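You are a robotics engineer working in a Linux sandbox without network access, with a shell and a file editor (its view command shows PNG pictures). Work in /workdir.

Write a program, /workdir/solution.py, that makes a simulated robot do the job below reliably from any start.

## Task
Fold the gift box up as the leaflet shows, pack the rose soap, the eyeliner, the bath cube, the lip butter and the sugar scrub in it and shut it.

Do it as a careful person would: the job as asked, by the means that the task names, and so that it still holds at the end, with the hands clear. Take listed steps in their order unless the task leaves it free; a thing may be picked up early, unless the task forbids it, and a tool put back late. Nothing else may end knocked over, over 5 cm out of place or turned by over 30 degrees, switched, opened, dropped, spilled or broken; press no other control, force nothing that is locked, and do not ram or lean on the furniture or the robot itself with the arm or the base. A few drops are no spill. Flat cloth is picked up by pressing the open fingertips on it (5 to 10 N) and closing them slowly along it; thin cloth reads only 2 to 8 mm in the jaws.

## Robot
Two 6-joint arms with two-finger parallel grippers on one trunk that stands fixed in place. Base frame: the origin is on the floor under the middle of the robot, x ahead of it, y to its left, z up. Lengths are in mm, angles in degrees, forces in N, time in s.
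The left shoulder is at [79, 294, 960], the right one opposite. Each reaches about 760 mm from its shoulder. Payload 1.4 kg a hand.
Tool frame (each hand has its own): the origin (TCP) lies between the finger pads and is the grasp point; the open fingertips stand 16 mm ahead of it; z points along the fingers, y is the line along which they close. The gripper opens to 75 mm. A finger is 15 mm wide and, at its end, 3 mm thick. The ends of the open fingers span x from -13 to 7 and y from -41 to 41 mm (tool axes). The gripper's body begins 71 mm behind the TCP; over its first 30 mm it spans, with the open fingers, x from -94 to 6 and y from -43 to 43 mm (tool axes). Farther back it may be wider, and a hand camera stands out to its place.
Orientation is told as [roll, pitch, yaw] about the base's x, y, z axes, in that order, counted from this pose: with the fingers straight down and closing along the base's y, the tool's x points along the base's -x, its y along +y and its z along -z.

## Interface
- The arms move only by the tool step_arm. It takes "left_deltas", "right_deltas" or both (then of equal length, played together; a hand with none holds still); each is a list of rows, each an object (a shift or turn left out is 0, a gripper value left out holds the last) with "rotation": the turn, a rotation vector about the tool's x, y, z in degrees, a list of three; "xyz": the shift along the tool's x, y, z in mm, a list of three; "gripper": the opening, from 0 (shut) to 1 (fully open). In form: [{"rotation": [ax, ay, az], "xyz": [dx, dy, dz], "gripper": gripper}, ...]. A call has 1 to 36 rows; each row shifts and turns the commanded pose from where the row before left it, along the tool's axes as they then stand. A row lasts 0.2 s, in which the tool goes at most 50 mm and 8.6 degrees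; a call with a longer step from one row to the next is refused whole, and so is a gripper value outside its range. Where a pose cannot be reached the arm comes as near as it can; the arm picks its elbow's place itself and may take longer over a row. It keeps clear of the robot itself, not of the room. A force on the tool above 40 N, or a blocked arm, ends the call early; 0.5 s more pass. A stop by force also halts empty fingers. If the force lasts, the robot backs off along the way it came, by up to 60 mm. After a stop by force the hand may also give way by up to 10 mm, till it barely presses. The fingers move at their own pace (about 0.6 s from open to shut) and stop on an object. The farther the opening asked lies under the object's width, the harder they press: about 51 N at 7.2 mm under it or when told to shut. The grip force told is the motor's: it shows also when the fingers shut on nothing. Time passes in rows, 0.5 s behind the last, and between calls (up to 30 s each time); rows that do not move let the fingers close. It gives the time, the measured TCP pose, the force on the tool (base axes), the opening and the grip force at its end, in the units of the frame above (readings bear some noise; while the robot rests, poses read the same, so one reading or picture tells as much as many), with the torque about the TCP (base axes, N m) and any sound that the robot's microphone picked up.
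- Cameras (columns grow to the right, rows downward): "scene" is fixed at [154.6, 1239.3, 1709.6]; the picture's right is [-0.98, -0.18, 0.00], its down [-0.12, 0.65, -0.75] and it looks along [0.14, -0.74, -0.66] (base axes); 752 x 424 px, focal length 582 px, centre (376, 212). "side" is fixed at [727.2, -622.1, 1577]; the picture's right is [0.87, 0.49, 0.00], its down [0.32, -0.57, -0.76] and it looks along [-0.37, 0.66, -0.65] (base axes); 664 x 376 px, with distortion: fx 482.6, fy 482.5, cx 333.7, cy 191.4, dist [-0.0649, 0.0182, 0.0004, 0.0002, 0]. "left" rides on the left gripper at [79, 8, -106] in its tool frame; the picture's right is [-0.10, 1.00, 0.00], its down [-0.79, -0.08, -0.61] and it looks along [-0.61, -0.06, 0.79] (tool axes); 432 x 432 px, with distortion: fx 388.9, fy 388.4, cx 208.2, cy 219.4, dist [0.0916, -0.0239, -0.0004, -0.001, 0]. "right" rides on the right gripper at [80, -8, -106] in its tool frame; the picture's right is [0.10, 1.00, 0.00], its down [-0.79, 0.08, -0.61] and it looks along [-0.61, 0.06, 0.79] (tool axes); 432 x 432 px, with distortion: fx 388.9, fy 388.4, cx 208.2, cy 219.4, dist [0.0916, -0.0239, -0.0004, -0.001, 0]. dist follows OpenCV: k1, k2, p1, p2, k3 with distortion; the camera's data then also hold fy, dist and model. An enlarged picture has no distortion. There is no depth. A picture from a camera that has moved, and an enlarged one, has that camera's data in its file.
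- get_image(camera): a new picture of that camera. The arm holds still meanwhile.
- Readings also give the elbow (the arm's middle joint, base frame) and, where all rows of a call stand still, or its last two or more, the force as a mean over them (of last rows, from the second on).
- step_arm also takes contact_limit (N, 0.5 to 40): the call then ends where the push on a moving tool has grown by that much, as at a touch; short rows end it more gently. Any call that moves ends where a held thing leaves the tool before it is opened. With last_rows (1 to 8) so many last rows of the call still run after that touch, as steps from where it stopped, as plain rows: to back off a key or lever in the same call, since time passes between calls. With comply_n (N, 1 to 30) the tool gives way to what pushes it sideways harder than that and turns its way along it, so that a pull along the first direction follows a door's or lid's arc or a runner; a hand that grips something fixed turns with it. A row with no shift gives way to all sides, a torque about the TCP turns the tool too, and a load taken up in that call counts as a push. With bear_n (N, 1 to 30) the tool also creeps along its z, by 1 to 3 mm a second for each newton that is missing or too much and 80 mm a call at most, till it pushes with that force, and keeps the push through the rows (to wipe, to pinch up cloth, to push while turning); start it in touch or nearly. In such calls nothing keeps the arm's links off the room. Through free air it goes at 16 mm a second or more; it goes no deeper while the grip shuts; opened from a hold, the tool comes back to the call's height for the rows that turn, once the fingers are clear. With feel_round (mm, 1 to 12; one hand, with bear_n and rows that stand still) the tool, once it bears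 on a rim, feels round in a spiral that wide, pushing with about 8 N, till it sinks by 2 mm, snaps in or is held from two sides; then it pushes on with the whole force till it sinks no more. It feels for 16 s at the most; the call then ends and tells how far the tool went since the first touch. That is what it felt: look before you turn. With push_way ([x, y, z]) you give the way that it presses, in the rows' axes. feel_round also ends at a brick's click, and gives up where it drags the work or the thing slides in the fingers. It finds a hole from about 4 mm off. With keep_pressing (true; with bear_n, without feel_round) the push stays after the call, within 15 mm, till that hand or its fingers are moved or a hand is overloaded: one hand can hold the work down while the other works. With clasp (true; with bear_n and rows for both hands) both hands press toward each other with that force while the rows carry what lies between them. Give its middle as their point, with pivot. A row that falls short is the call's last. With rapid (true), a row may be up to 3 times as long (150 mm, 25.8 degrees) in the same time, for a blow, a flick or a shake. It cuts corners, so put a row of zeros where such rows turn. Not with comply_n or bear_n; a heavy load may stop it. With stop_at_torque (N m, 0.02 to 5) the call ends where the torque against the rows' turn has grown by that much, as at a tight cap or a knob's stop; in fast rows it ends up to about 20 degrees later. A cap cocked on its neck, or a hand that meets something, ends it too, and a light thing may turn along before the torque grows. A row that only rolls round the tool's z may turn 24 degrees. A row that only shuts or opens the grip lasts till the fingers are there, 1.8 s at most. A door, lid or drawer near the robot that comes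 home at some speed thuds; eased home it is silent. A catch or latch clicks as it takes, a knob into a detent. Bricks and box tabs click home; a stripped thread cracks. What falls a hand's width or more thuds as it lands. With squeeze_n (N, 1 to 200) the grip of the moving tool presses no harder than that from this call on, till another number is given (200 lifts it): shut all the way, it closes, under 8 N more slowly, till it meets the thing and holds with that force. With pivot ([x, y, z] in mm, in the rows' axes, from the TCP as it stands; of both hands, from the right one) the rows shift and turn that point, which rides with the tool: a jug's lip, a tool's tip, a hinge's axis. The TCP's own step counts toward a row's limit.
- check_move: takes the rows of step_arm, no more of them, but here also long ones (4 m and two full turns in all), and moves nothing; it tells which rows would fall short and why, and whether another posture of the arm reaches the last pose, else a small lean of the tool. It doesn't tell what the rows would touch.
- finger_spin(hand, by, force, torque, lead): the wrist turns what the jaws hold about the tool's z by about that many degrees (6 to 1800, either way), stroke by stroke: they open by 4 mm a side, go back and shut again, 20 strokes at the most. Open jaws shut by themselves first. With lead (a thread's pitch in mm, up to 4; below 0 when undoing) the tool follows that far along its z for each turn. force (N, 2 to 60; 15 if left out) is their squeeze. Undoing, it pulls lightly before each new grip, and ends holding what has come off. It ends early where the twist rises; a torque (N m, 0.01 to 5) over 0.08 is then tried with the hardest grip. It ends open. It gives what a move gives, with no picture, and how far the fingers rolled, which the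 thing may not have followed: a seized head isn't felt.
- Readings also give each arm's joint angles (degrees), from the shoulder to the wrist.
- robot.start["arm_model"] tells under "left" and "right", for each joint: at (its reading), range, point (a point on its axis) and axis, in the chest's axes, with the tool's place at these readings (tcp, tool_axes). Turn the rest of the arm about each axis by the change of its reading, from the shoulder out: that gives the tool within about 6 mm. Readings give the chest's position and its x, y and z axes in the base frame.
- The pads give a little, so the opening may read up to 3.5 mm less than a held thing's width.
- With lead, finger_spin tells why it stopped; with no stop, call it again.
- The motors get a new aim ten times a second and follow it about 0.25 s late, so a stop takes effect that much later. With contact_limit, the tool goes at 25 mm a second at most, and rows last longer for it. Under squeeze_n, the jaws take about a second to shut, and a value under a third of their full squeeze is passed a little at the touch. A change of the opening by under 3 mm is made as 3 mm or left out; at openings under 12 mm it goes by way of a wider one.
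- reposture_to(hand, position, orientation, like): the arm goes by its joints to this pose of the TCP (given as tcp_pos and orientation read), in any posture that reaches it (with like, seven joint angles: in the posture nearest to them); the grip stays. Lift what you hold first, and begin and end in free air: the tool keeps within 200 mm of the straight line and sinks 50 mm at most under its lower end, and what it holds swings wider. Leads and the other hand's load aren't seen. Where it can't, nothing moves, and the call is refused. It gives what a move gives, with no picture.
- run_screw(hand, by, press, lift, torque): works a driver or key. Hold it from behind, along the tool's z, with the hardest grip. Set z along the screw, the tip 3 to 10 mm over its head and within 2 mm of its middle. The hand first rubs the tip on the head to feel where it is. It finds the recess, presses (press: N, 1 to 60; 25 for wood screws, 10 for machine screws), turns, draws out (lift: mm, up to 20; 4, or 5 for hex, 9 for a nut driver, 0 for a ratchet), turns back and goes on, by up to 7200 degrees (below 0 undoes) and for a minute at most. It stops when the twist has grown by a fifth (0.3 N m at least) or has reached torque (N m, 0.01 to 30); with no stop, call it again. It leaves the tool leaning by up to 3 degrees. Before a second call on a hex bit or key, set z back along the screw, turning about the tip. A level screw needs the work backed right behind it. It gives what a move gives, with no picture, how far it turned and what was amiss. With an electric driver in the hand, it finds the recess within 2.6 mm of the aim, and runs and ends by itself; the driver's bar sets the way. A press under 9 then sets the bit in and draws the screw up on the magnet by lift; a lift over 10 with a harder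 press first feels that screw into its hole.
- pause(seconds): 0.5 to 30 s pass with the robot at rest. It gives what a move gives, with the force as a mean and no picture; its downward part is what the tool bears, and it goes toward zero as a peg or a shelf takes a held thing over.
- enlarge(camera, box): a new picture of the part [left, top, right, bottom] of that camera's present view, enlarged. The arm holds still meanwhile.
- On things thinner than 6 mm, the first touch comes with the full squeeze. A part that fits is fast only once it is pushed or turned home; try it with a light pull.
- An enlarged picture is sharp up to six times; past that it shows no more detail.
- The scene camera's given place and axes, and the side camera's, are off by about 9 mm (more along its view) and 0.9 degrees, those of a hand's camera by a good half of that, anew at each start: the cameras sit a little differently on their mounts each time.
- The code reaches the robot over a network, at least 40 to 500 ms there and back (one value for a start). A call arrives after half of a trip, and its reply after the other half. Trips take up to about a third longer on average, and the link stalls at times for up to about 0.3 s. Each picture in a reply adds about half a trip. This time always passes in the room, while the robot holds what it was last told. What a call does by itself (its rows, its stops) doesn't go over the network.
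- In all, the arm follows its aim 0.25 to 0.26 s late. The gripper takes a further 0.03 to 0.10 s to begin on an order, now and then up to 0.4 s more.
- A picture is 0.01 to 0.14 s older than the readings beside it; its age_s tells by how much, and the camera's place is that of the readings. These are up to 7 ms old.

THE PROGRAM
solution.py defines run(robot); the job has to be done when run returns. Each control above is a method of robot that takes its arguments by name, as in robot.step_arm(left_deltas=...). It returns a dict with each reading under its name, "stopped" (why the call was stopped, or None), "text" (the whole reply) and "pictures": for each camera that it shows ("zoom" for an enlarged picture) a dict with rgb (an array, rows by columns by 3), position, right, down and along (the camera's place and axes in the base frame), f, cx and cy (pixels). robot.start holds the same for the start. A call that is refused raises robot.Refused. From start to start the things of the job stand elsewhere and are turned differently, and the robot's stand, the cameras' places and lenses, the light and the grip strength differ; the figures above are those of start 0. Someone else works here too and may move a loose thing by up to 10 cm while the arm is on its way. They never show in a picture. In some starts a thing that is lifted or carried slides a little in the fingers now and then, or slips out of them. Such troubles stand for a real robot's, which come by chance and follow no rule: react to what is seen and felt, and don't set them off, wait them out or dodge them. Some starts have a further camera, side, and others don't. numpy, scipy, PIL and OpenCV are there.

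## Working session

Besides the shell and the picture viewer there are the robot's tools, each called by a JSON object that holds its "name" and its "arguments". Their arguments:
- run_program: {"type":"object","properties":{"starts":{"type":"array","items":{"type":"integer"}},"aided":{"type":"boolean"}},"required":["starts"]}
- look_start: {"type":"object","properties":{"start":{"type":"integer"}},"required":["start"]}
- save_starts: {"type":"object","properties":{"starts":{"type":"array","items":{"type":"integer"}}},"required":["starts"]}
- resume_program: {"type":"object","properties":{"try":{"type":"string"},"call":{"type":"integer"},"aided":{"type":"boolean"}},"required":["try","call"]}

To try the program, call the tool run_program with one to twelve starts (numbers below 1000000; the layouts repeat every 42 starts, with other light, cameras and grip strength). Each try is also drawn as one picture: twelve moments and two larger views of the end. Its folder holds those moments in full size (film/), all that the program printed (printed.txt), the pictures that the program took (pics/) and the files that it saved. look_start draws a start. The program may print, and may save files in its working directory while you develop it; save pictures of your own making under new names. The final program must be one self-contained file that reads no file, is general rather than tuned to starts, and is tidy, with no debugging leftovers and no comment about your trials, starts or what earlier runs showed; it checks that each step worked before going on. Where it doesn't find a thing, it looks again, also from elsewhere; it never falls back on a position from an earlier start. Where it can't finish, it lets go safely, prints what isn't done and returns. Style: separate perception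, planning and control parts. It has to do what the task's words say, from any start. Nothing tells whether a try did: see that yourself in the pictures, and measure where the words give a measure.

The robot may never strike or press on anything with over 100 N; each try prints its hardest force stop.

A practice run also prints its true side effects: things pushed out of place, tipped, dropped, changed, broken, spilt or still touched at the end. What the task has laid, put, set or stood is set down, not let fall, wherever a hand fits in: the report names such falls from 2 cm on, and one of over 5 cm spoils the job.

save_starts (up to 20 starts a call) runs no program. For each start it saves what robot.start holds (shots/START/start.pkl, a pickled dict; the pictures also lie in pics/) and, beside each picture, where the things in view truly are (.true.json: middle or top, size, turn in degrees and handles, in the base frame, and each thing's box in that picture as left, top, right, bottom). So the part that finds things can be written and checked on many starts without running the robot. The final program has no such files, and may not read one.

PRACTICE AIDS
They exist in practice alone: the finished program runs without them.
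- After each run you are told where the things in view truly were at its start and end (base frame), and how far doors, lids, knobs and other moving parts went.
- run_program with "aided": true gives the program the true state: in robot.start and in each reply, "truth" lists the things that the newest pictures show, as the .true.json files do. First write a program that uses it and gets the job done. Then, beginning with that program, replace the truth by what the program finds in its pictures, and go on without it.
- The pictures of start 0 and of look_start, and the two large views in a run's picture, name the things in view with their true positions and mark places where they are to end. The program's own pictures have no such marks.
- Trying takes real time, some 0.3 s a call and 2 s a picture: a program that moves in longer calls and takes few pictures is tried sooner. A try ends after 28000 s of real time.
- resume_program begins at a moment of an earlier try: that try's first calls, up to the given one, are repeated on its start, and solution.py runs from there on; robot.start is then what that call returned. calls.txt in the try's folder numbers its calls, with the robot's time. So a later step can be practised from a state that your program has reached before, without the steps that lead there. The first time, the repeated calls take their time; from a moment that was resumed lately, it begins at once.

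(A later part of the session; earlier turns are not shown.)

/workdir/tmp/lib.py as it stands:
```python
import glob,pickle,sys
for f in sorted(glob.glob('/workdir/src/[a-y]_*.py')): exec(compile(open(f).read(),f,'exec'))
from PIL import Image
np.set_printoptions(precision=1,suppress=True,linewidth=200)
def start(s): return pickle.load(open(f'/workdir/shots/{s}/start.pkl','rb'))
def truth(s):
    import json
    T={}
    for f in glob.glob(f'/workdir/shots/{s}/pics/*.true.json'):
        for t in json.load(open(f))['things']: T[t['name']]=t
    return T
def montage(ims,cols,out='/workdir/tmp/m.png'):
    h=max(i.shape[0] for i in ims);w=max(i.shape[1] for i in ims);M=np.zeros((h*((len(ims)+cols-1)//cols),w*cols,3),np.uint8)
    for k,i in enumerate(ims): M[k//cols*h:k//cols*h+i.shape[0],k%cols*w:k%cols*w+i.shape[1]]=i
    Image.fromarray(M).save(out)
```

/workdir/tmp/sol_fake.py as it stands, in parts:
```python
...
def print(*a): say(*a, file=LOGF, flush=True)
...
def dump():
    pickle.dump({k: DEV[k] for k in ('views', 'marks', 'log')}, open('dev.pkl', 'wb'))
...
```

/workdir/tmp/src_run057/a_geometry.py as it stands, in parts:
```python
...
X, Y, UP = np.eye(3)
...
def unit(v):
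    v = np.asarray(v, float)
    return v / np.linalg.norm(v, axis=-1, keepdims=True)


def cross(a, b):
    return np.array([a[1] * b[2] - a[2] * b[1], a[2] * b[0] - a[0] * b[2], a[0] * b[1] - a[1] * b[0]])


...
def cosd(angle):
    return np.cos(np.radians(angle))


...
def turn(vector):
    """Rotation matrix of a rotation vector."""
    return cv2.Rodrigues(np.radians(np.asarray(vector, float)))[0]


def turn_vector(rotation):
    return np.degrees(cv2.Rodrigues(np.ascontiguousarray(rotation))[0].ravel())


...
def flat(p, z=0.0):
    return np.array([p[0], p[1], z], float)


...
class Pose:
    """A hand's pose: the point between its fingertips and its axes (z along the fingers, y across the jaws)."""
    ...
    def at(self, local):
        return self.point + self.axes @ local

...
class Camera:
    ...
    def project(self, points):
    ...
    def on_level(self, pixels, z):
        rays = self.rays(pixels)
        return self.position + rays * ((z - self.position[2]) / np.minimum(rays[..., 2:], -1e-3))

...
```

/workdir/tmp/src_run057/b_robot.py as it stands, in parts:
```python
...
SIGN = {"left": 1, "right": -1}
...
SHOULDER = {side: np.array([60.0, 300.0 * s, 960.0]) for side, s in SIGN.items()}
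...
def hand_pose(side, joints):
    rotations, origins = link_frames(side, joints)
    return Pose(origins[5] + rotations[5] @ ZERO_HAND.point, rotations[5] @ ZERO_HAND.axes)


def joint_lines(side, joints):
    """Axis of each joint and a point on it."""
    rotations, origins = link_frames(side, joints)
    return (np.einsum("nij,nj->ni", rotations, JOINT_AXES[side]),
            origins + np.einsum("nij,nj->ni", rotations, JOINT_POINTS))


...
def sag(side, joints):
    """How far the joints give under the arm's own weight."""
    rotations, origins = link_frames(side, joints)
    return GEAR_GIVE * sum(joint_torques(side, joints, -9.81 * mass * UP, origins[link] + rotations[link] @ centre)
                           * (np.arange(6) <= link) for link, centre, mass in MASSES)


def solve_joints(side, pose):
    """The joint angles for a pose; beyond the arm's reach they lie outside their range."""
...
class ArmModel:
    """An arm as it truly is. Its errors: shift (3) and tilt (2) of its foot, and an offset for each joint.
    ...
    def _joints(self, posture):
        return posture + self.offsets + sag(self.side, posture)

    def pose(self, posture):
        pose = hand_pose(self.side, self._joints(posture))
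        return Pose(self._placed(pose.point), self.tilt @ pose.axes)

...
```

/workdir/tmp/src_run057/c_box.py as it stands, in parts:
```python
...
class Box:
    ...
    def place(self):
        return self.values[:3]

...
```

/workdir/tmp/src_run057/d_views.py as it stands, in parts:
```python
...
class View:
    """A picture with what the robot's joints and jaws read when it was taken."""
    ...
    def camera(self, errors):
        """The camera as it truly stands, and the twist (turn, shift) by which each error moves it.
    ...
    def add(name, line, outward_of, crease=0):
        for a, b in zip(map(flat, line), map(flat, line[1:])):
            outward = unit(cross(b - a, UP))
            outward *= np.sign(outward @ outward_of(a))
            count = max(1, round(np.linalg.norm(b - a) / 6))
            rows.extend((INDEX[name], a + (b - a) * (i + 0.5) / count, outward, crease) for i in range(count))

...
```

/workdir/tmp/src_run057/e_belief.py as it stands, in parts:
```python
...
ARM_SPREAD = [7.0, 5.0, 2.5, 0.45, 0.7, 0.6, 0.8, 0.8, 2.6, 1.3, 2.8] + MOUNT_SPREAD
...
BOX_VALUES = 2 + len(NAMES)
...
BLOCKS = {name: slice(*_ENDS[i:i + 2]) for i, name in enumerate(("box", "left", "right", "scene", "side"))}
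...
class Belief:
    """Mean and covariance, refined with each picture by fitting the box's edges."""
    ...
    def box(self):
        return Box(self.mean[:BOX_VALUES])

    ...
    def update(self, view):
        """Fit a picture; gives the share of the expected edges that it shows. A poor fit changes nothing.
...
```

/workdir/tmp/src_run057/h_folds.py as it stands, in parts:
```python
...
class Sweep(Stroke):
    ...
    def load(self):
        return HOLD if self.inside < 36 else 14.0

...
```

```bash
cd /workdir && cat > tmp/t93.py <<'E'
exec(open('/workdir/tmp/lib.py').read())
import sys
np.set_printoptions(precision=1,suppress=True,linewidth=220)
out=[]
for d in sorted(glob.glob('/workdir/runs/05[037]_*/dev.pkl')):
    D=pickle.load(open(d,'rb'))
    for side in SIGN:
        R=[]
        for v in D['views']:
            t=v['truth'].get(v.get('gift'))
            if t and v['name']==side and v['found'][0]>0.8 and t['call']==v['call'] and t['tilt']<3:
                R.append((v,t,v['found'][1][:2]-t['centre'][:2]))
        B=[e for v,t,e in R if v['postures'][side][2]>75]
        if len(B)<3: continue
        off=np.median(B,0)
        for v,t,e in R:
            q=v['postures'][side]
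            if q[2]>80: continue
            E=v['mean'][BLOCKS[side]].copy();E[:2]-=off;E0=E.copy();E0[:5]=0
            V=View(side,dict(v['meta'],rgb=np.zeros((432,432,3),np.uint8)),v['postures'],v['openings'])
            c1,c0=V.camera(E)[0],V.camera(E0)[0];P=np.r_[t['centre'][:2],t['foot_top_z'][1]]
            full=(c1.on_level(c0.project(P),P[2])-P)[:2]
            m=ArmModel(side,E);j=m._joints(q);dq=solve_joints(side,m.pose(q))-j
            out.append((d[14:25],side,v['call'],q,E[:5],full,e-off,dq))
pickle.dump(out,open('/workdir/tmp/fade.pkl','wb'))
seen=set()
for r,side,c,q,E,full,e,dq in sorted(out,key=lambda o:o[7][2]):
    k=(r,side,tuple((q/4).round()))
    if k in seen or np.linalg.norm(full)<5: continue
    seen.add(k)
    print(r,side[0],c,q[:3].round(),E,'full',full,'err',e,'f %.2f'%(e@full/(full@full)),'dq',dq[:4])
E
python3 tmp/t93.py 2>/dev/null | awk 'NR<=75 || NR%3==0'
```

```text
057_start66 r 632 [-3. 60. 43.] [19.9  4.3 -2.5  0.  -1.1] full [24.4  5.3] err [14.8 -2.5] f 0.56 dq [  0.6  13.6 -28.8  13.5]
057_start66 r 641 [ 9. 63. 41.] [19.9  4.3 -2.5  0.  -1.1] full [24.6  4.7] err [18.1 -1.7] f 0.70 dq [  0.2  12.7 -27.9  13.9]
057_start66 r 681 [20. 66. 39.] [19.9  4.3 -2.5  0.  -1.1] full [25.7  8. ] err [18.7 -1.2] f 0.65 dq [ -0.2  12.  -26.8  13.8]
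050_start43 r 737 [18. 66. 40.] [15.5 -7.   1.1 -0.4 -0.7] full [18.7 -0.1] err [ 7.4 -0.1] f 0.40 dq [ -1.2  12.1 -25.7  13.7]
057_start66 r 646 [20. 67. 38.] [19.9  4.3 -2.5  0.  -1.1] full [25.7  7.9] err [19.  -0.6] f 0.67 dq [ -0.2  11.  -25.4  13.3]
057_start66 r 677 [20. 68. 37.] [19.9  4.3 -2.5  0.  -1.1] full [25.6  7.9] err [18.9 -0.6] f 0.67 dq [ -0.2  10.6 -24.8  13.1]
050_start43 r 66 [13. 70. 38.] [14.5 -6.4  1.  -0.1 -0.3] full [17.6 -6.6] err [7.2 0.9] f 0.34 dq [ -1.   11.4 -24.5  13.5]
057_start69 r 644 [ 3. 67. 37.] [16.4  4.8 -1.5  0.2 -1. ] full [21.5  1.3] err [13.  -4.2] f 0.59 dq [  0.4  10.6 -24.2  12.5]
057_start67 r 643 [16. 65. 41.] [15.  -2.3 -0.9 -0.1 -0.7] full [22.2  0.1] err [ 10.8 -10.3] f 0.49 dq [ -0.6  10.8 -22.6  11.2]
057_start69 r 693 [ 2. 69. 34.] [16.4  4.8 -1.5  0.2 -1. ] full [21.4  1.3] err [14.1 -2.1] f 0.65 dq [  0.4   9.2 -21.9  11.7]
050_start43 r 433 [15. 70. 35.] [14.9 -6.3  2.5 -0.3 -0.8] full [18.3 -9.2] err [10.6 -3.4] f 0.54 dq [ -1.    9.3 -21.7  12. ]
057_start66 r 581 [53. 68. 34.] [19.9  4.3 -2.5  0.  -1.1] full [25.2  4.4] err [18.   1.3] f 0.70 dq [ -1.4   9.7 -21.7  11.3]
053_start50 r 669 [28. 68. 36.] [11.   1.3 -1.7  0.1 -0.5] full [12.9  3. ] err [ 4.5 -1.5] f 0.30 dq [ -0.4   9.2 -19.    9.3]
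057_start67 r 674 [18. 64. 42.] [15.  -2.3 -0.9 -0.1 -0.7] full [23.1 -2. ] err [ 8.  -7.3] f 0.37 dq [ -0.7   8.5 -18.    8.8]
057_start66 r 601 [ 7. 51. 53.] [19.9  4.3 -2.5  0.  -1.1] full [26.3  3.5] err [12.4 -3.2] f 0.45 dq [  0.3   7.1 -14.8   6.5]
057_start73 r 647 [15. 72. 27.] [ 9.4 -3.1 -0.6 -0.  -0.9] full [12.2  3.1] err [ 7.9 -3. ] f 0.55 dq [ -0.6   5.6 -13.8   7.6]
057_start67 r 235 [26. 64. 44.] [13.8 -2.  -0.9 -0.2 -0.5] full [16.1 -1. ] err [ 5.5 -4.4] f 0.36 dq [ -0.8   6.  -12.5   6.1]
050_start79 r 577 [36. 66. 38.] [ 9.8  1.9 -0.  -0.1 -0.7] full [10.8  3.5] err [ 3.8 -1.3] f 0.28 dq [ -0.4   5.6 -12.1   6. ]
053_start57 l 40 [20. 66. 34.] [ 7.2  2.1  0.7 -0.  -0.8] full [14.7  1. ] err [-0.7 -0.7] f -0.05 dq [ -0.4   5.  -11.5   6.2]
057_start73 r 285 [22. 68. 34.] [ 8.1 -2.2 -0.2 -0.  -0.7] full [9.1 0.1] err [ 3.4 -2.7] f 0.37 dq [ -0.5   5.1 -11.5   5.7]
057_start66 r 612 [41. 57. 58.] [19.9  4.3 -2.5  0.  -1.1] full [25.8  4.5] err [ 6.  -2.3] f 0.21 dq [ -1.    4.9 -10.5   3.8]
050_start68 r 28 [14. 69. 34.] [ 5.7  4.7  0.1  0.1 -1.1] full [16.1  5.9] err [ 4.7 -0. ] f 0.26 dq [  0.3   4.1 -10.5   5.2]
053_start50 r 651 [44. 66. 39.] [11.   1.3 -1.7  0.1 -0.5] full [13.7  1.9] err [0.4 0.6] f 0.03 dq [ -0.7   5.  -10.4   5. ]
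053_start59 r 616 [-1. 57. 56.] [14.6 -6.4  1.6 -0.2 -1. ] full [28.7  8.8] err [ 1.6 -1.5] f 0.04 dq [ -0.7   4.1 -10.4   5.5]
057_start67 r 37 [12. 55. 47.] [12.1 -2.6 -0.6 -0.2 -0.6] full [14.5 -4.4] err [ 6.9 -6. ] f 0.55 dq [ -0.5   4.9 -10.2   5. ]
050_start54 l 601 [28. 69. 33.] [ 4.9 -2.9  1.9 -0.1 -0.6] full [ 4.7 -6.5] err [1.3 0.7] f 0.03 dq [  0.    4.3 -10.1   5.3]
053_start50 r 271 [18. 63. 45.] [10.8  1.4 -0.9  0.2 -0.5] full [14.2  0.5] err [1.3 0.8] f 0.09 dq [ -0.2   4.6 -10.    4.8]
057_start66 r 671 [14. 47. 72.] [19.9  4.3 -2.5  0.  -1.1] full [26.6  3.6] err [ 6.  -1.6] f 0.21 dq [-0.   4.4 -9.4  4. ]
053_start57 l 582 [18. 67. 38.] [ 8.1  2.4  0.9 -0.  -0.9] full [ 11.3 -10.9] err [1.7 1.1] f 0.03 dq [-0.5  3.7 -9.3  5. ]
057_start60 r 798 [44. 62. 47.] [15.8 -1.3 -1.8 -0.2 -0.8] full [19.6 -1.6] err [ 2.4 -0.6] f 0.12 dq [-1.3  4.5 -9.2  4.3]
050_start55 l 246 [22. 75. 23.] [ 3.3 -1.3  0.8 -0.2 -1.1] full [12.5  0. ] err [ 2.5 -0.7] f 0.20 dq [ 0.   3.  -9.   4.9]
057_start67 r 610 [39. 58. 53.] [15.  -2.3 -0.9 -0.1 -0.7] full [17.3 -2.5] err [3.4 0.3] f 0.19 dq [-1.2  4.2 -8.8  5.4]
057_start69 r 707 [-0. 53. 65.] [16.4  4.8 -1.5  0.2 -1. ] full [26.4 18.9] err [ 1.3 -1.9] f -0.00 dq [ 0.5  3.7 -8.5  3.6]
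057_start69 r 711 [ 0. 53. 66.] [16.4  4.8 -1.5  0.2 -1. ] full [26.4 18.9] err [ 0.6 -3. ] f -0.04 dq [ 0.5  3.6 -8.4  3.5]
057_start66 r 589 [ 8. 46. 79.] [19.9  4.3 -2.5  0.  -1.1] full [27.4 14.4] err [2.5 0.2] f 0.07 dq [ 0.2  3.8 -8.4  3.4]
057_start66 r 618 [ 8. 45. 79.] [19.9  4.3 -2.5  0.  -1.1] full [27.5 14.3] err [2.5 0.2] f 0.07 dq [ 0.2  3.8 -8.3  3.4]
057_start69 r 671 [ 0. 52. 66.] [16.4  4.8 -1.5  0.2 -1. ] full [26.6 18.7] err [ 0.1 -3.2] f -0.05 dq [ 0.5  3.5 -8.3  3.4]
050_start43 r 314 [22. 60. 52.] [14.2 -6.4  2.2 -0.3 -0.5] full [25.2 -9.4] err [-0.5  0.6] f -0.03 dq [-1.2  3.7 -8.2  3.9]
057_start69 r 616 [29. 50. 69.] [16.4  4.8 -1.5  0.2 -1. ] full [23.8  7.3] err [-0.2 -1.3] f -0.02 dq [-0.4  3.6 -8.2  3.6]
057_start66 r 662 [ 2. 45. 80.] [19.9  4.3 -2.5  0.  -1.1] full [25.5  4.1] err [ 2.3 -2.2] f 0.07 dq [ 0.5  3.6 -8.   3. ]
050_start79 r 317 [23. 62. 48.] [ 9.6  2.1 -1.3 -0.1 -0.8] full [12.   4.4] err [ 0.9 -2.4] f 0.00 dq [-0.2  3.4 -7.8  3.6]
057_start67 r 656 [25. 56. 60.] [15.  -2.3 -0.9 -0.1 -0.7] full [26.9 -1.6] err [ 0.6 -3.6] f 0.03 dq [-0.8  3.5 -7.6  3.4]
057_start69 r 103 [ 2. 51. 71.] [15.7  6.  -0.1  0.2 -0.9] full [19.5  7.9] err [-1.2  0.4] f -0.05 dq [ 0.7  3.  -7.4  3. ]
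057_start67 r 592 [20. 52. 66.] [15.  -2.3 -0.9 -0.1 -0.7] full [18.3  1.8] err [ 2.2 -1.4] f 0.11 dq [-0.8  3.3 -7.2  3.5]
057_start67 r 34 [14. 56. 60.] [12.1 -2.6 -0.6 -0.2 -0.6] full [16.3 -2.8] err [2.8 1.3] f 0.15 dq [-0.6  3.3 -7.1  3.8]
053_start50 r 699 [47. 61. 46.] [11.   1.3 -1.7  0.1 -0.5] full [12.5  3.4] err [4.  0.1] f 0.30 dq [-0.8  3.5 -7.1  3.4]
057_start67 r 641 [40. 56. 59.] [15.  -2.3 -0.9 -0.1 -0.7] full [17.4 -2.8] err [3.3 0.5] f 0.18 dq [-1.3  3.3 -7.1  4.2]
050_start43 r 298 [17. 52. 64.] [14.2 -6.4  2.2 -0.3 -0.5] full [17.1 -3.2] err [ 1.  -0.3] f 0.06 dq [-1.1  3.1 -7.   3.8]
050_start43 r 735 [20. 52. 67.] [15.5 -7.   1.1 -0.4 -0.7] full [22.6 -0.9] err [-0.5 -0.7] f -0.02 dq [-1.3  2.9 -6.8  3.8]
057_start67 r 626 [32. 58. 60.] [15.  -2.3 -0.9 -0.1 -0.7] full [32.9 -2.9] err [ 1.5 -3.9] f 0.06 dq [-1.   3.  -6.7  2.7]
057_start60 r 845 [47. 56. 55.] [15.8 -1.3 -1.8 -0.2 -0.8] full [18.3 -0.2] err [ 5.8 -2.3] f 0.32 dq [-1.4  3.3 -6.7  3.3]
057_start67 r 654 [49. 59. 50.] [15.  -2.3 -0.9 -0.1 -0.7] full [17.3 -0.1] err [3.8 0.4] f 0.22 dq [-1.4  3.1 -6.6  3.4]
050_start54 l 307 [28. 67. 38.] [ 5.  -2.5  0.7 -0.  -0.6] full [ 5.4 -5.2] err [0.9 1.2] f -0.02 dq [-0.   2.8 -6.6  3.4]
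057_start69 r 629 [40. 45. 77.] [16.4  4.8 -1.5  0.2 -1. ] full [26.8  8.4] err [2.9 0.4] f 0.10 dq [-0.8  2.9 -6.6  2.7]
053_start52 r 211 [49. 70. 33.] [ 1.   4.6 -0.9 -0.1 -0.6] full [2.4 5. ] err [0.1 0.9] f 0.15 dq [ 0.3  3.1 -6.5  3.2]
050_start68 r 260 [32. 62. 49.] [ 7.   3.7  0.7  0.3 -1.2] full [16.9  3.6] err [ 0.7 -2.2] f 0.01 dq [-0.   2.1 -6.4  3.3]
057_start60 r 829 [56. 61. 47.] [15.8 -1.3 -1.8 -0.2 -0.8] full [18.7 -1.3] err [ 3.3 -0.2] f 0.18 dq [-1.5  3.2 -6.4  2.9]
050_start68 r 670 [34. 62. 48.] [ 6.8  3.4  0.2  0.2 -1.2] full [17.9  1.8] err [ 0.2 -1.8] f 0.00 dq [-0.1  2.1 -6.3  3.2]
053_start50 r 683 [56. 63. 44.] [11.   1.3 -1.7  0.1 -0.5] full [12.6  2.4] err [ 2.8 -0.2] f 0.21 dq [-0.9  3.  -6.3  2.9]
053_start50 r 257 [33. 58. 56.] [10.8  1.4 -0.9  0.2 -0.5] full [14.2  0.6] err [ 1.1 -0.2] f 0.08 dq [-0.5  2.8 -6.3  2.9]
057_start69 r 151 [-13.  52.  74.] [15.7  6.  -0.1  0.2 -0.9] full [19.6  7. ] err [-1.8 -0.2] f -0.08 dq [ 1.2  2.3 -6.   2.2]
057_start69 r 135 [-3. 32. 76.] [15.7  6.  -0.1  0.2 -0.9] full [23.6  5.9] err [-1.5 -0.9] f -0.07 dq [ 0.8  2.8 -5.9  1.6]
053_start59 r 588 [15. 48. 75.] [14.6 -6.4  1.6 -0.2 -1. ] full [36.2 -5.6] err [-0.6 -1.5] f -0.01 dq [-1.1  1.9 -5.7  2.7]
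053_start59 r 648 [31. 54. 60.] [14.6 -6.4  1.6 -0.2 -1. ] full [ 20.9 -11.3] err [0.9 0.5] f 0.02 dq [-1.5  2.  -5.7  2.9]
050_start79 r 37 [ 8. 53. 58.] [ 8.9  3.   0.3 -0.2 -0.5] full [12.3  2.9] err [ 1.5 -0.5] f 0.11 dq [ 0.2  2.5 -5.5  2.5]
057_start67 r 31 [23. 46. 70.] [12.1 -2.6 -0.6 -0.2 -0.6] full [15.  -3.2] err [2.5 0.5] f 0.15 dq [-0.8  2.5 -5.2  2.8]
057_start67 r 222 [29. 49. 72.] [13.8 -2.  -0.9 -0.2 -0.5] full [16.1 -1.3] err [ 0.8 -3.7] f 0.07 dq [-1.   2.5 -5.2  2.3]
050_start77 r 565 [25. 60. 51.] [ 7.8 -0.7 -0.1  0.1 -1. ] full [8.7 2.9] err [ 0.3 -1.9] f -0.03 dq [-0.4  1.6 -4.9  2.4]
050_start54 l 31 [22. 60. 47.] [ 5.1 -3.1  1.  -0.  -0.6] full [ 7.8 -3.1] err [ 0.8 -1.4] f 0.15 dq [ 0.1  1.8 -4.9  2.4]
053_start59 r 584 [42. 58. 54.] [14.6 -6.4  1.6 -0.2 -1. ] full [22.5 -5.5] err [ 0.  -1.7] f 0.02 dq [-1.6  1.6 -4.8  2.5]
050_start43 l 222 [34. 71. 28.] [ 0.7 -2.4  2.8 -0.2 -0.6] full [ 2.8 -4.7] err [2.4 0.4] f 0.16 dq [ 0.2  1.5 -4.7  2.6]
053_start61 r 581 [25. 68. 35.] [ 3.8 -0.4  1.1 -0.  -1.3] full [14.1  1.8] err [-2.6 -0.7] f -0.19 dq [-0.2  1.1 -4.7  2.5]
053_start50 l 254 [42. 62. 47.] [13.7  7.4  0.2  0.1 -0.6] full [17.3  9.4] err [-1.  -1.3] f -0.08 dq [-1.6  1.9 -4.6  2.3]
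050_start68 r 289 [20. 54. 62.] [ 7.   3.7  0.7  0.3 -1.2] full [16.6  2.9] err [ 0.2 -2.1] f -0.01 dq [ 0.1  1.1 -4.5  2.2]
050_start79 r 64 [ 7. 54. 70.] [ 8.9  3.   0.3 -0.2 -0.5] full [12.3  1.7] err [-0.1 -3.3] f -0.05 dq [ 0.2  1.8 -4.4  2.1]
053_start57 l 43 [15. 62. 58.] [ 7.2  2.1  0.7 -0.  -0.8] full [9.7 0.8] err [ 1.  -0.4] f 0.09 dq [-0.5  1.4 -4.3  2.6]
053_start57 l 550 [30. 58. 56.] [ 8.1  2.4  0.9 -0.  -0.9] full [ 15.3 -10.4] err [-0.1  3.4] f -0.11 dq [-0.6  1.2 -4.   2.3]
050_start77 r 578 [42. 60. 51.] [ 7.8 -0.7 -0.1  0.1 -1. ] full [14.7  0.7] err [ 0.7 -2.3] f 0.04 dq [-0.6  1.2 -3.8  1.9]
053_start61 r 566 [12. 65. 42.] [ 3.8 -0.4  1.1 -0.  -1.3] full [8.8 6.2] err [-0.5  0.9] f 0.01 dq [-0.1  0.5 -3.8  2. ]
053_start50 l 59 [42. 50. 64.] [13.5  7.2  0.6  0.2 -0.8] full [16.7  8.1] err [-0.   0.5] f 0.01 dq [-1.7  1.4 -3.6  2.7]
050_start43 r 283 [46. 52. 64.] [14.2 -6.4  2.2 -0.3 -0.5] full [16.5 -5. ] err [-0.4  0.4] f -0.03 dq [-1.6  1.5 -3.4  2.1]
057_start73 r 660 [47. 60. 49.] [ 9.4 -3.1 -0.6 -0.  -0.9] full [11.8  0.7] err [1.3 0. ] f 0.11 dq [-1.   1.2 -3.3  1.7]
053_start58 r 703 [12. 56. 59.] [ 6.3 -3.5 -1.7 -0.2 -0.6] full [10.7 -0.1] err [ 0.4 -0.5] f 0.03 dq [-0.5  1.3 -3.2  1.6]
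050_start43 r 300 [41. 52. 67.] [14.2 -6.4  2.2 -0.3 -0.5] full [22.8 -9. ] err [ 0.5 -0.1] f 0.02 dq [-1.6  1.3 -3.1  1. ]
057_start60 r 813 [58. 49. 71.] [15.8 -1.3 -1.8 -0.2 -0.8] full [21.3 -1.1] err [ 1.2 -2.5] f 0.06 dq [-1.6  1.6 -2.9  0.4]
050_start68 r 64 [12. 54. 72.] [ 5.7  4.7  0.1  0.1 -1.1] full [11.9  4.9] err [-0.2 -0.3] f -0.02 dq [ 0.4  0.3 -2.9  1.1]
053_start57 r 620 [18. 54. 69.] [ 6.6 -2.2  1.   0.  -0.6] full [24.1  8.5] err [-5.9 -5.1] f -0.28 dq [-0.4  0.7 -2.8  1.6]
050_start43 l 228 [38. 67. 39.] [ 0.7 -2.4  2.8 -0.2 -0.6] full [ 6.3 -7.8] err [0.6 4.7] f -0.32 dq [ 0.2  0.5 -2.7  1.7]
053_start50 l 654 [47. 55. 59.] [14.   7.  -0.1 -0.  -0.8] full [20.8  5. ] err [-0.2  0. ] f -0.01 dq [-1.7  0.8 -2.6  1.1]
050_start54 l 288 [59. 53. 63.] [ 5.  -2.5  0.7 -0.  -0.6] full [ 5.8 -4.2] err [1.2 1.5] f 0.01 dq [-0.3  1.  -2.6  1.3]
053_start61 r 564 [34. 61. 48.] [ 3.8 -0.4  1.1 -0.  -1.3] full [13.6  1.7] err [-3.5  0.5] f -0.25 dq [-0.3  0.1 -2.4  1.3]
050_start77 l 37 [36. 45. 76.] [ 8.2  3.4 -0.   0.  -1.5] full [18.2  4.9] err [-0.1 -1.4] f -0.02 dq [-0.9 -0.  -2.2  1.5]
053_start52 r 688 [17. 58. 56.] [ 2.5  4.  -0.1 -0.1 -0.9] full [13.6 12.8] err [-0.  -1.3] f -0.05 dq [ 0.4  0.3 -2.2  1. ]
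050_start55 l 248 [28. 54. 62.] [ 3.3 -1.3  0.8 -0.2 -1.1] full [16.5  1.8] err [-0.5 -0.3] f -0.03 dq [-0.  -0.1 -2.   1.1]
050_start55 l 568 [27. 52. 77.] [ 4.1 -2.1  0.9 -0.2 -1.1] full [ 7.  -4.4] err [ 0.7 -2.3] f 0.22 dq [-0.  -0.2 -2.   1.1]
053_start52 r 750 [21. 55. 66.] [ 2.5  4.  -0.1 -0.1 -0.9] full [14.3 19.7] err [-1.3 -0.6] f -0.05 dq [ 0.3  0.2 -1.9  0.9]
053_start58 r 667 [38. 59. 52.] [ 6.3 -3.5 -1.7 -0.2 -0.6] full [ 8.9 -4. ] err [ 1.5 -1.3] f 0.19 dq [-0.7  0.7 -1.7  0.6]
057_start73 r 693 [48. 45. 77.] [ 9.4 -3.1 -0.6 -0.  -0.9] full [16.5 -2.3] err [-0.9  0.5] f -0.06 dq [-1.1  0.4 -1.6  0.4]
053_start58 r 718 [35. 46. 76.] [ 6.3 -3.5 -1.7 -0.2 -0.6] full [ 8.  -2.6] err [1.1 1.1] f 0.09 dq [-0.8  0.6 -1.4  0.9]
053_start58 r 651 [47. 65. 40.] [ 6.3 -3.5 -1.7 -0.2 -0.6] full [ 8.5 -4.1] err [-1.6  0.5] f -0.17 dq [-0.8  0.6 -1.4  0.5]
050_start55 l 45 [54. 43. 78.] [ 2.6 -1.   2.  -0.1 -1.1] full [ 6.2 -2. ] err [-0.9  1. ] f -0.18 dq [-0.1 -0.4 -1.2  0.9]
053_start52 r 65 [21. 61. 50.] [ 0.2  4.9 -0.6 -0.1 -0.6] full [3.6 4.2] err [-2.5  1.3] f -0.12 dq [ 0.5  0.1 -1.2  0.3]
057_start73 r 259 [63. 52. 65.] [ 8.1 -2.2 -0.2 -0.  -0.7] full [11.3 -1.3] err [-1.4  0.4] f -0.13 dq [-1.   0.2 -1.   0.4]
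050_start42 l 651 [67. 62. 47.] [-9.6 -4.7  1.9 -0.1 -1.2] full [-6.  -8.8] err [ 1.8 -2. ] f 0.06 dq [ 1.2 -0.4 -0.8  0.6]
057_start63 r 649 [57. 53. 65.] [ 0.3  1.1  0.3 -0.  -0.5] full [6.1 2.2] err [ 0.2 -0.9] f -0.02 dq [ 0.1  0.  -0.6  0.3]
050_start42 l 665 [64. 52. 67.] [-9.6 -4.7  1.9 -0.1 -1.2] full [-6.2 -8.8] err [ 0.5 -2.4] f 0.15 dq [ 1.3 -0.7 -0.2  0.4]
053_start58 r 686 [52. 45. 79.] [ 6.3 -3.5 -1.7 -0.2 -0.6] full [ 9.8 -3.8] err [-1.2 -1. ] f -0.07 dq [-0.8  0.1 -0.1 -0.5]
057_start70 r 596 [12. 57. 58.] [-0.6 -1.   2.1 -0.2 -0.7] full [9.8 7.1] err [-0.8 -2.6] f -0.18 dq [-0.1 -1.   0.1  0.3]
050_start42 l 596 [59. 51. 67.] [-9.6 -4.7  1.9 -0.1 -1.2] full [-9.1 -8.2] err [2.4 0.1] f -0.15 dq [ 1.3 -1.1  0.2  0.2]
050_start65 r 344 [-8. 59. 68.] [-2.5 -6.   0.8 -0.2 -1. ] full [ 3.7 -6.5] err [-0.  -0.7] f 0.09 dq [-0.7 -1.3  0.4  0.5]
050_start65 r 112 [ 4. 40. 80.] [-2.2 -5.4 -0.2 -0.  -0.8] full [ 3.  -6.5] err [-3.4  1.3] f -0.36 dq [-0.7 -1.3  0.8  0.1]
053_start46 r 628 [44. 62. 47.] [ 0.1 -1.9 -0.1  0.1 -1.2] full [ 6.1 -5.6] err [-0.5  1. ] f -0.13 dq [-0.1 -1.4  0.9 -0.4]
053_start46 r 583 [44. 63. 44.] [ 0.1 -1.9 -0.1  0.1 -1.2] full [ 8.  -1.1] err [ 0.6 -0.1] f 0.08 dq [-0.1 -1.4  1.  -0.4]
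050_start65 r 347 [14. 45. 79.] [-2.5 -6.   0.8 -0.2 -1. ] full [ 0.7 -7.1] err [-0.4 -0.3] f 0.04 dq [-0.7 -1.7  1.2  0.1]
050_start44 r 699 [27. 51. 69.] [-4.1 -0.5  1.7  0.  -0.6] full [-4.6  8.9] err [2.4 4. ] f 0.25 dq [ 0.2 -1.7  1.6 -0.6]
050_start65 r 523 [28. 41. 79.] [-2.9 -6.2  2.7 -0.3 -1.5] full [ 2.3 -6. ] err [ 0.2 -1.6] f 0.24 dq [-0.5 -2.7  1.8 -0.5]
050_start53 r 816 [-4. 58. 57.] [-4.1 -3.4  1.4 -0.1 -1.1] full [ 2.6 -8.9] err [ 0.5 -1.3] f 0.15 dq [-0.4 -2.3  2.  -0.7]
050_start65 r 153 [37. 53. 78.] [-2.2 -5.4 -0.2 -0.  -0.8] full [ 1.8 -6.8] err [-0.   0.5] f -0.06 dq [-0.4 -1.8  2.3 -1.6]
050_start65 r 335 [61. 48. 78.] [-2.5 -6.   0.8 -0.2 -1. ] full [ 1.9 -6.8] err [-0.1 -0.5] f 0.07 dq [-0.1 -1.8  2.5 -1.1]
053_start51 r 40 [40. 53. 76.] [-8.4 -1.5  0.6 -0.2 -0.8] full [-6.2 -3. ] err [ 0.  -1.9] f 0.12 dq [ 0.6 -1.9  2.7 -0.6]
050_start65 r 188 [44. 52. 57.] [-2.2 -5.4 -0.2 -0.  -0.8] full [ 0.8 -5.2] err [-1.  -1.5] f 0.25 dq [-0.2 -2.2  3.  -1.4]
053_start51 r 819 [43. 49. 70.] [-8.4 -2.2  1.5 -0.1 -0.9] full [-6.2  3. ] err [-0.6  0.8] f 0.13 dq [ 0.5 -2.6  3.3 -1.3]
053_start51 r 770 [45. 55. 60.] [-8.4 -2.2  1.5 -0.1 -0.9] full [-6.1  0.5] err [-0.9  0.7] f 0.15 dq [ 0.6 -2.8  3.8 -1.6]
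057_start71 r 635 [15. 53. 71.] [-10.   -5.8   1.4  -0.1  -0.8] full [ 0.5 11.2] err [-0.5  3.7] f 0.33 dq [-0.3 -3.5  4.6 -1.7]
057_start64 l 64 [13. 53. 56.] [-9.6 -3.3  1.7  0.2 -1. ] full [-6.2 -1.9] err [-0.9  1.4] f 0.08 dq [ 0.7 -3.9  4.8 -2.3]
050_start42 r 281 [36. 47. 80.] [-15.3  -2.    1.2  -0.1  -0.7] full [-6.7  3.5] err [-3.1  0.5] f 0.39 dq [ 0.9 -3.6  5.2 -2.1]
053_start49 r 655 [28. 53. 65.] [-11.6  -4.8   1.8   0.3  -0.7] full [-2.6 -6.1] err [0.8 0.6] f -0.12 dq [ 0.2 -4.1  5.7 -2.3]
057_start64 r 717 [58. 52. 68.] [-11.2  -9.1   2.    0.1  -1.1] full [ 3.7 -6.7] err [-1.1  0.3] f -0.10 dq [ 0.6 -4.2  6.  -2.4]
053_start49 r 728 [41. 57. 56.] [-11.6  -4.8   1.8   0.3  -0.7] full [-11.4   3. ] err [-0.   3.6] f 0.08 dq [ 0.5 -4.4  6.5 -2.9]
050_start42 r 681 [21. 52. 68.] [-15.1  -3.3   1.2  -0.2  -0.8] full [-11.6  -6.8] err [ 1.3 -0.2] f -0.08 dq [ 0.3 -4.5  6.7 -2.9]
053_start49 r 684 [22. 59. 56.] [-11.6  -4.8   1.8   0.3  -0.7] full [ 3.6 -7.6] err [0.3 1. ] f -0.09 dq [ 0.  -4.6  6.9 -3. ]
050_start42 r 279 [32. 55. 61.] [-15.3  -2.    1.2  -0.1  -0.7] full [-14.5   0.1] err [1.7 0.1] f -0.12 dq [ 0.8 -4.5  7.  -3. ]
053_start47 r 634 [36. 56. 57.] [-16.1  -3.3   3.5  -0.1  -0.7] full [-7.5 -0.9] err [-3.7  0.7] f 0.47 dq [ 0.8 -5.   7.6 -3. ]
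050_start42 r 297 [18. 58. 58.] [-15.3  -2.    1.2  -0.1  -0.7] full [-4.5  4.9] err [-1.4 -1.4] f -0.01 dq [ 0.3 -5.   7.9 -3.6]
057_start62 r 37 [19. 51. 64.] [-17.8  -2.5   0.4   0.4  -1. ] full [-10.5   0.5] err [-1.  -0.2] f 0.10 dq [ 0.4 -5.8  8.2 -3.8]
057_start62 r 524 [39. 56. 58.] [-18.5  -2.9   2.9   0.5  -0.9] full [-15.3  -0.3] err [-0.3 -2.9] f 0.03 dq [ 1.2 -6.   8.6 -4.4]
050_start42 r 612 [18. 60. 53.] [-15.1  -3.3   1.2  -0.2  -0.8] full [-3.9  3.7] err [-0.2  0.1] f 0.04 dq [ 0.2 -5.5  8.8 -4. ]
057_start71 r 613 [55. 67. 37.] [-10.   -5.8   1.4  -0.1  -0.8] full [-7.4 -4. ] err [-2.3 -0.7] f 0.28 dq [ 0.6 -5.3  9.2 -4.3]
053_start47 r 616 [36. 63. 46.] [-16.1  -3.3   3.5  -0.1  -0.7] full [-11.  -2.] err [-1.9  1.2] f 0.15 dq [ 0.8 -6.   9.6 -4.1]
053_start49 r 653 [18. 68. 36.] [-11.6  -4.8   1.8   0.3  -0.7] full [-5.8 -2. ] err [0.5 0.4] f -0.10 dq [-0.1 -6.6 10.9 -5.1]
```

```bash
cd /workdir && cat > tmp/t94.py <<'E'
# per-view camera poses in the true frame
exec(open('/workdir/tmp/lib.py').read())
import sys
out={}
for d in sys.argv[2:]:
    D=pickle.load(open(f'/workdir/runs/{d}/dev.pkl','rb'))
    for v in D['views']:
        side=v['name']
        if side not in SIGN: continue
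        V=View(side,dict(v['meta'],rgb=cv2.imdecode(v['png'],1)),v['postures'],v['openings'])
        if 'gift' in v:
            t=v['truth'].get(v['gift'])
            if t and v['found'][0]>0.85 and t['call']==v['call'] and t['tilt']<3:
                P=np.r_[t['centre'][:2],t['foot_top_z'][1]];c=V.camera(v['mean'][BLOCKS[side]])[0]
                out.setdefault((d,side),[]).append(dict(call=v['call'],q=v['postures'][side],mount=(V.mount.point,V.mount.axes),P=P,ray=unit((flat(v['found'][1],P[2])-c.position)@c.axes)))
            continue
        g=v['truth'].get('gift box')
        if v['share']<0.72 or not g or g['call']!=v['call'] or g['tilt']>0: continue
        b=Belief();b.mean=v['after'].copy();sp=np.full(len(b.mean),0.01);sp[3:BOX_VALUES]=np.where(b.mean[3:BOX_VALUES]>8,1.5,0.2);bl=BLOCKS[side];sp[bl.stop-6:bl.stop]=[10,10,10,2,2,2];b.covariance=np.diag(sp**2)
        b._fingertip_terms=lambda view,camera,twists,state:(0,0);b._search_place=lambda view:b.box.place
        Belief._search_angles=lambda self,view,camera,box:box
        if b.update(V)<0.72: continue
        c=b.camera(V)
        out.setdefault((d,side),[]).append(dict(call=v['call'],q=v['postures'][side],mount=(V.mount.point,V.mount.axes),pos=c.position,axes=c.axes,cov=b.covariance[bl.stop-6:bl.stop,bl.stop-6:bl.stop],place=b.box.place.copy(),true=np.r_[g['centre'][:2],g['yaw']],E=v['after'][bl]))
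pickle.dump(out,open(sys.argv[1],'wb'))
E
(python3 tmp/t94.py tmp/pv1.pkl 057_start66 057_start67 057_start69 057_start60 057_start62 057_start73 & python3 tmp/t94.py tmp/pv2.pkl 050_start43 053_start50 053_start59 050_start42 053_start47 053_start49; wait); python3 -c "
import pickle,numpy as np
for f in (1,2):
  for k,v in pickle.load(open(f'/workdir/tmp/pv{f}.pkl','rb')).items(): print(k,len(v),sorted(int(x['q'][2]) for x in v if 'pos' in x)[:14],[x['true'] for x in v if 'pos' in x][:1])"
```

```text
('057_start66', 'left') 49 [37, 40, 54, 63, 73, 77, 79, 80, 85, 86, 88, 90, 92, 92] [array([404., 108., -19.])]
('057_start66', 'right') 69 [39, 54, 58, 60, 68, 72, 77, 80, 82, 84, 86, 86, 88, 90] [array([404., 108., -19.])]
('057_start67', 'left') 57 [52, 66, 67, 74, 75, 77, 77, 83, 85, 86, 86, 87, 89, 89] [array([401., 240.,   8.])]
('057_start67', 'right') 36 [37, 43, 56, 68, 76, 77, 77, 80, 82, 83, 88, 88, 102, 107] [array([401., 240.,   8.])]
('057_start69', 'left') 48 [42, 43, 55, 66, 72, 72, 72, 73, 78, 78, 78, 84, 85, 85] [array([413., 115.,  31.])]
('057_start69', 'right') 57 [62, 84, 85, 87, 90, 93, 95, 95, 103, 104, 118, 131, 141] [array([413., 115.,  31.])]
('057_start60', 'left') 63 [49, 51, 64, 64, 65, 68, 68, 70, 77, 79, 80, 85, 90, 90] [array([385., 137.,   7.])]
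('057_start60', 'right') 42 [47, 50, 52, 64, 65, 72, 85, 91, 101, 102, 106, 108, 114, 117] [array([385., 137.,   7.])]
('057_start62', 'left') 51 [40, 41, 43, 43, 55, 66, 66, 80, 81, 82, 83, 85, 89, 89] [array([373.,  31.,   2.])]
('057_start62', 'right') 32 [53, 56, 70, 82, 91, 92, 92, 104, 106, 109, 110, 110, 113, 117] [array([373.,  31.,   2.])]
('057_start73', 'left') 51 [51, 57, 65, 65, 67, 68, 73, 79, 80, 81, 81, 82, 84, 85] [array([456., 225.,   4.])]
('057_start73', 'right') 40 [35, 48, 49, 52, 59, 64, 70, 90, 92, 94, 100, 109, 110, 117] [array([456., 225.,   4.])]
('050_start43', 'left') 77 [26, 28, 28, 34, 44, 45, 49, 51, 55, 57, 59, 62, 63, 68] [array([514., 307.,  -5.])]
('050_start43', 'right') 34 [40, 41, 45, 51, 52, 56, 58, 65, 68, 71, 76, 77, 80, 83] [array([514., 307.,  -5.])]
('053_start50', 'left') 77 [66, 69, 76, 76, 77, 82, 85, 85, 86, 89, 89, 93, 94, 95] [array([399., 260.,  41.])]
('053_start50', 'right') 26 [46, 54, 54, 70, 71, 74, 84, 86, 94, 99, 100, 113, 113, 114] [array([399., 260.,  41.])]
('053_start59', 'left') 53 [51, 57, 58, 58, 71, 75, 75, 78, 78, 79, 80, 81, 81, 82] [array([407.,  90., -27.])]
('053_start59', 'right') 33 [75, 79, 82, 93, 95, 97, 104, 104, 104, 109, 113, 116, 127, 136] [array([407.,  90., -27.])]
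('050_start42', 'left') 61 [38, 45, 57, 58, 63, 66, 66, 72, 81, 82, 83, 83, 84, 87] [array([437., 259., -14.])]
('050_start42', 'right') 36 [43, 52, 53, 62, 66, 74, 75, 76, 77, 81, 86, 93, 96, 98] [array([437., 259., -14.])]
('053_start47', 'left') 49 [53, 55, 69, 69, 70, 76, 77, 80, 81, 81, 84, 87, 88, 95] [array([422.,  99., -12.])]
('053_start47', 'right') 39 [63, 65, 67, 69, 74, 80, 83, 88, 93, 98, 99, 101, 102, 109] [array([422.,  99., -12.])]
('053_start49', 'left') 60 [21, 28, 36, 58, 60, 62, 64, 69, 72, 74, 75, 75, 75, 77] [array([452., 157.,  -6.])]
('053_start49', 'right') 34 [43, 45, 54, 67, 71, 75, 79, 91, 97, 109, 116, 118, 130, 150] [array([452., 157.,  -6.])]
```

```bash
cd /workdir && cat > tmp/t95.py <<'E'
exec(open('/workdir/tmp/lib.py').read())
from scipy import optimize
import sys
PV={**pickle.load(open('tmp/pv1.pkl','rb')),**pickle.load(open('tmp/pv2.pkl','rb'))}
def share_of(side,j,E,L):
    w=joint_lines(side,j)[1];s=E[:3]@unit(w[3]-w[1])
    lim=516*abs(cosd((j[2]-13.8)/2)-cosd(max(j[2]-13.8-np.sign(s)*L,0)/2))
    return min(1,lim/max(abs(s),1e-6))
def pose(side,v,E,var,L):
    j=v['q']+E[5:11]+v['sag'];P=hand_pose(side,j)
    f=1 if var==0 else share_of(side,j,E,L)
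    ft=f if var==1 else 1
    sh=E[:3]*f
    if var==3:
        w=joint_lines(side,j)[1];r=unit(w[3]-w[1]);sh=E[:3]-(1-f)*(E[:3]@r)*r
    T=turn(flat(E[3:5])*ft)
    return Pose(SHOULDER[side]+T@(P.point-SHOULDER[side])+sh,T@P.axes)
SP=np.array(ARM_SPREAD)*1.5
def res(E,side,V,var,L,split=False):
    R=[]
    for v in V:
        P=pose(side,v,E,var,L);A=P.axes@v['mount'][1];p=P.at(v['mount'][0])+A@E[11:14];A=A@turn(E[14:])
        if 'P' in v: d=(v['P']-p)@A;R.append(((d-v['ray']*(d@v['ray']))[:2])/1.3)
        else: R.append(v['W']@np.r_[(p-v['tp'])@v['ta'],turn_vector(v['ta'].T@A)])
    return R if split else np.concatenate(R+[E/SP])
for key in [('057_start66','right'),('057_start67','right'),('057_start69','right'),('050_start43','right'),('057_start73','right'),('050_start42','right'),('053_start49','right'),('057_start66','left'),('057_start62','left'),('053_start49','left'),('057_start69','left')][int(sys.argv[1])::2]:
    side=key[1];V=[];seen=set()
    for v in PV[key]:
        k=tuple((v['q']/5).round())
        if k in seen: continue
        seen.add(k);V.append(v);v['sag']=sag(side,v['q'])
        if 'pos' in v:
            T=turn(UP*(v['true'][2]-v['place'][2]));v['tp']=flat(v['true'])+T@(v['pos']-flat(v['place']));v['ta']=T@v['axes'];E0=v['E']
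            J=np.zeros((6,3));J[:3,:2]=v['ta'].T[:,:2]*0.4;J[:3,2]=cross(UP,v['tp']-flat(v['true']))@v['ta']*np.radians(0.3);J[3:,2]=UP@v['ta']*0.3
            v['W']=np.linalg.cholesky(np.linalg.inv(v['cov']+J@J.T+np.diag([.5]*3+[.08]*3)**2)).T
    V=sorted(V,key=lambda v:v['q'][2])[:34]
    line=[]
    for var,L in ((0,0),(1,8.6),(2,8.6),(3,8.6),(1,6),(2,6),(1,11)):
        r=optimize.least_squares(res,E0,args=(side,V,var,L),loss='soft_l1',f_scale=2,max_nfev=12,x_scale=SP);E0=r.x
        line.append('%d/%.0f:%.0f'%(var,L,2*r.cost))
        if (var,L)==(1,8.6): e=r.x[:5]
    print(key,'n',len(r.fun),e,' '.join(line),flush=True)
E
(python3 tmp/t95.py 0 & python3 tmp/t95.py 1; wait)
```

```text
('057_start67', 'right') n 141 [17.  -5.1 -1.6 -0.1 -0.6] 0/0:132 1/9:79 2/9:78 3/9:113 1/6:85 2/6:80 1/11:90
('057_start66', 'right') n 145 [23.8  1.6 -2.6  0.2 -1.3] 0/0:325 1/9:71 2/9:85 3/9:151 1/6:97 2/6:115 1/11:83
('050_start43', 'right') n 167 [13.7 -3.2 -1.7 -0.3 -0.8] 0/0:124 1/9:69 2/9:75 3/9:87 1/6:74 2/6:74 1/11:74
('057_start69', 'right') n 129 [18.2  3.4 -1.   0.2 -1.1] 0/0:152 1/9:44 2/9:53 3/9:51 1/6:80 2/6:81 1/11:51
('050_start42', 'right') n 149 [-16.   -1.5   2.8   0.2  -1. ] 0/0:60 1/9:53 2/9:56 3/9:59 1/6:66 2/6:69 1/11:60
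('057_start73', 'right') n 141 [ 9.2 -1.8 -1.9 -0.1 -0.8] 0/0:62 1/9:47 2/9:44 3/9:52 1/6:47 2/6:43 1/11:48
('057_start66', 'left') n 221 [-6.2 -5.2  1.5 -0.1 -0.8] 0/0:67 1/9:67 2/9:67 3/9:67 1/6:67 2/6:67 1/11:67
('053_start49', 'left') n 213 [-1.7 -1.6 -1.1 -0.  -1.3] 0/0:75 1/9:75 2/9:75 3/9:75 1/6:75 2/6:75 1/11:75
('053_start49', 'right') n 139 [-12.8  -3.4   1.6   0.4  -0.9] 0/0:55 1/9:57 2/9:61 3/9:61 1/6:79 2/6:84 1/11:55
('057_start62', 'left') n 221 [ 6.2  2.6 -1.2  0.  -1.1] 0/0:72 1/9:72 2/9:72 3/9:72 1/6:72 2/6:72 1/11:72
('057_start69', 'left') n 213 [-4.8 -0.4  0.5 -0.2 -1. ] 0/0:58 1/9:58 2/9:58 3/9:58 1/6:58 2/6:58 1/11:58
```

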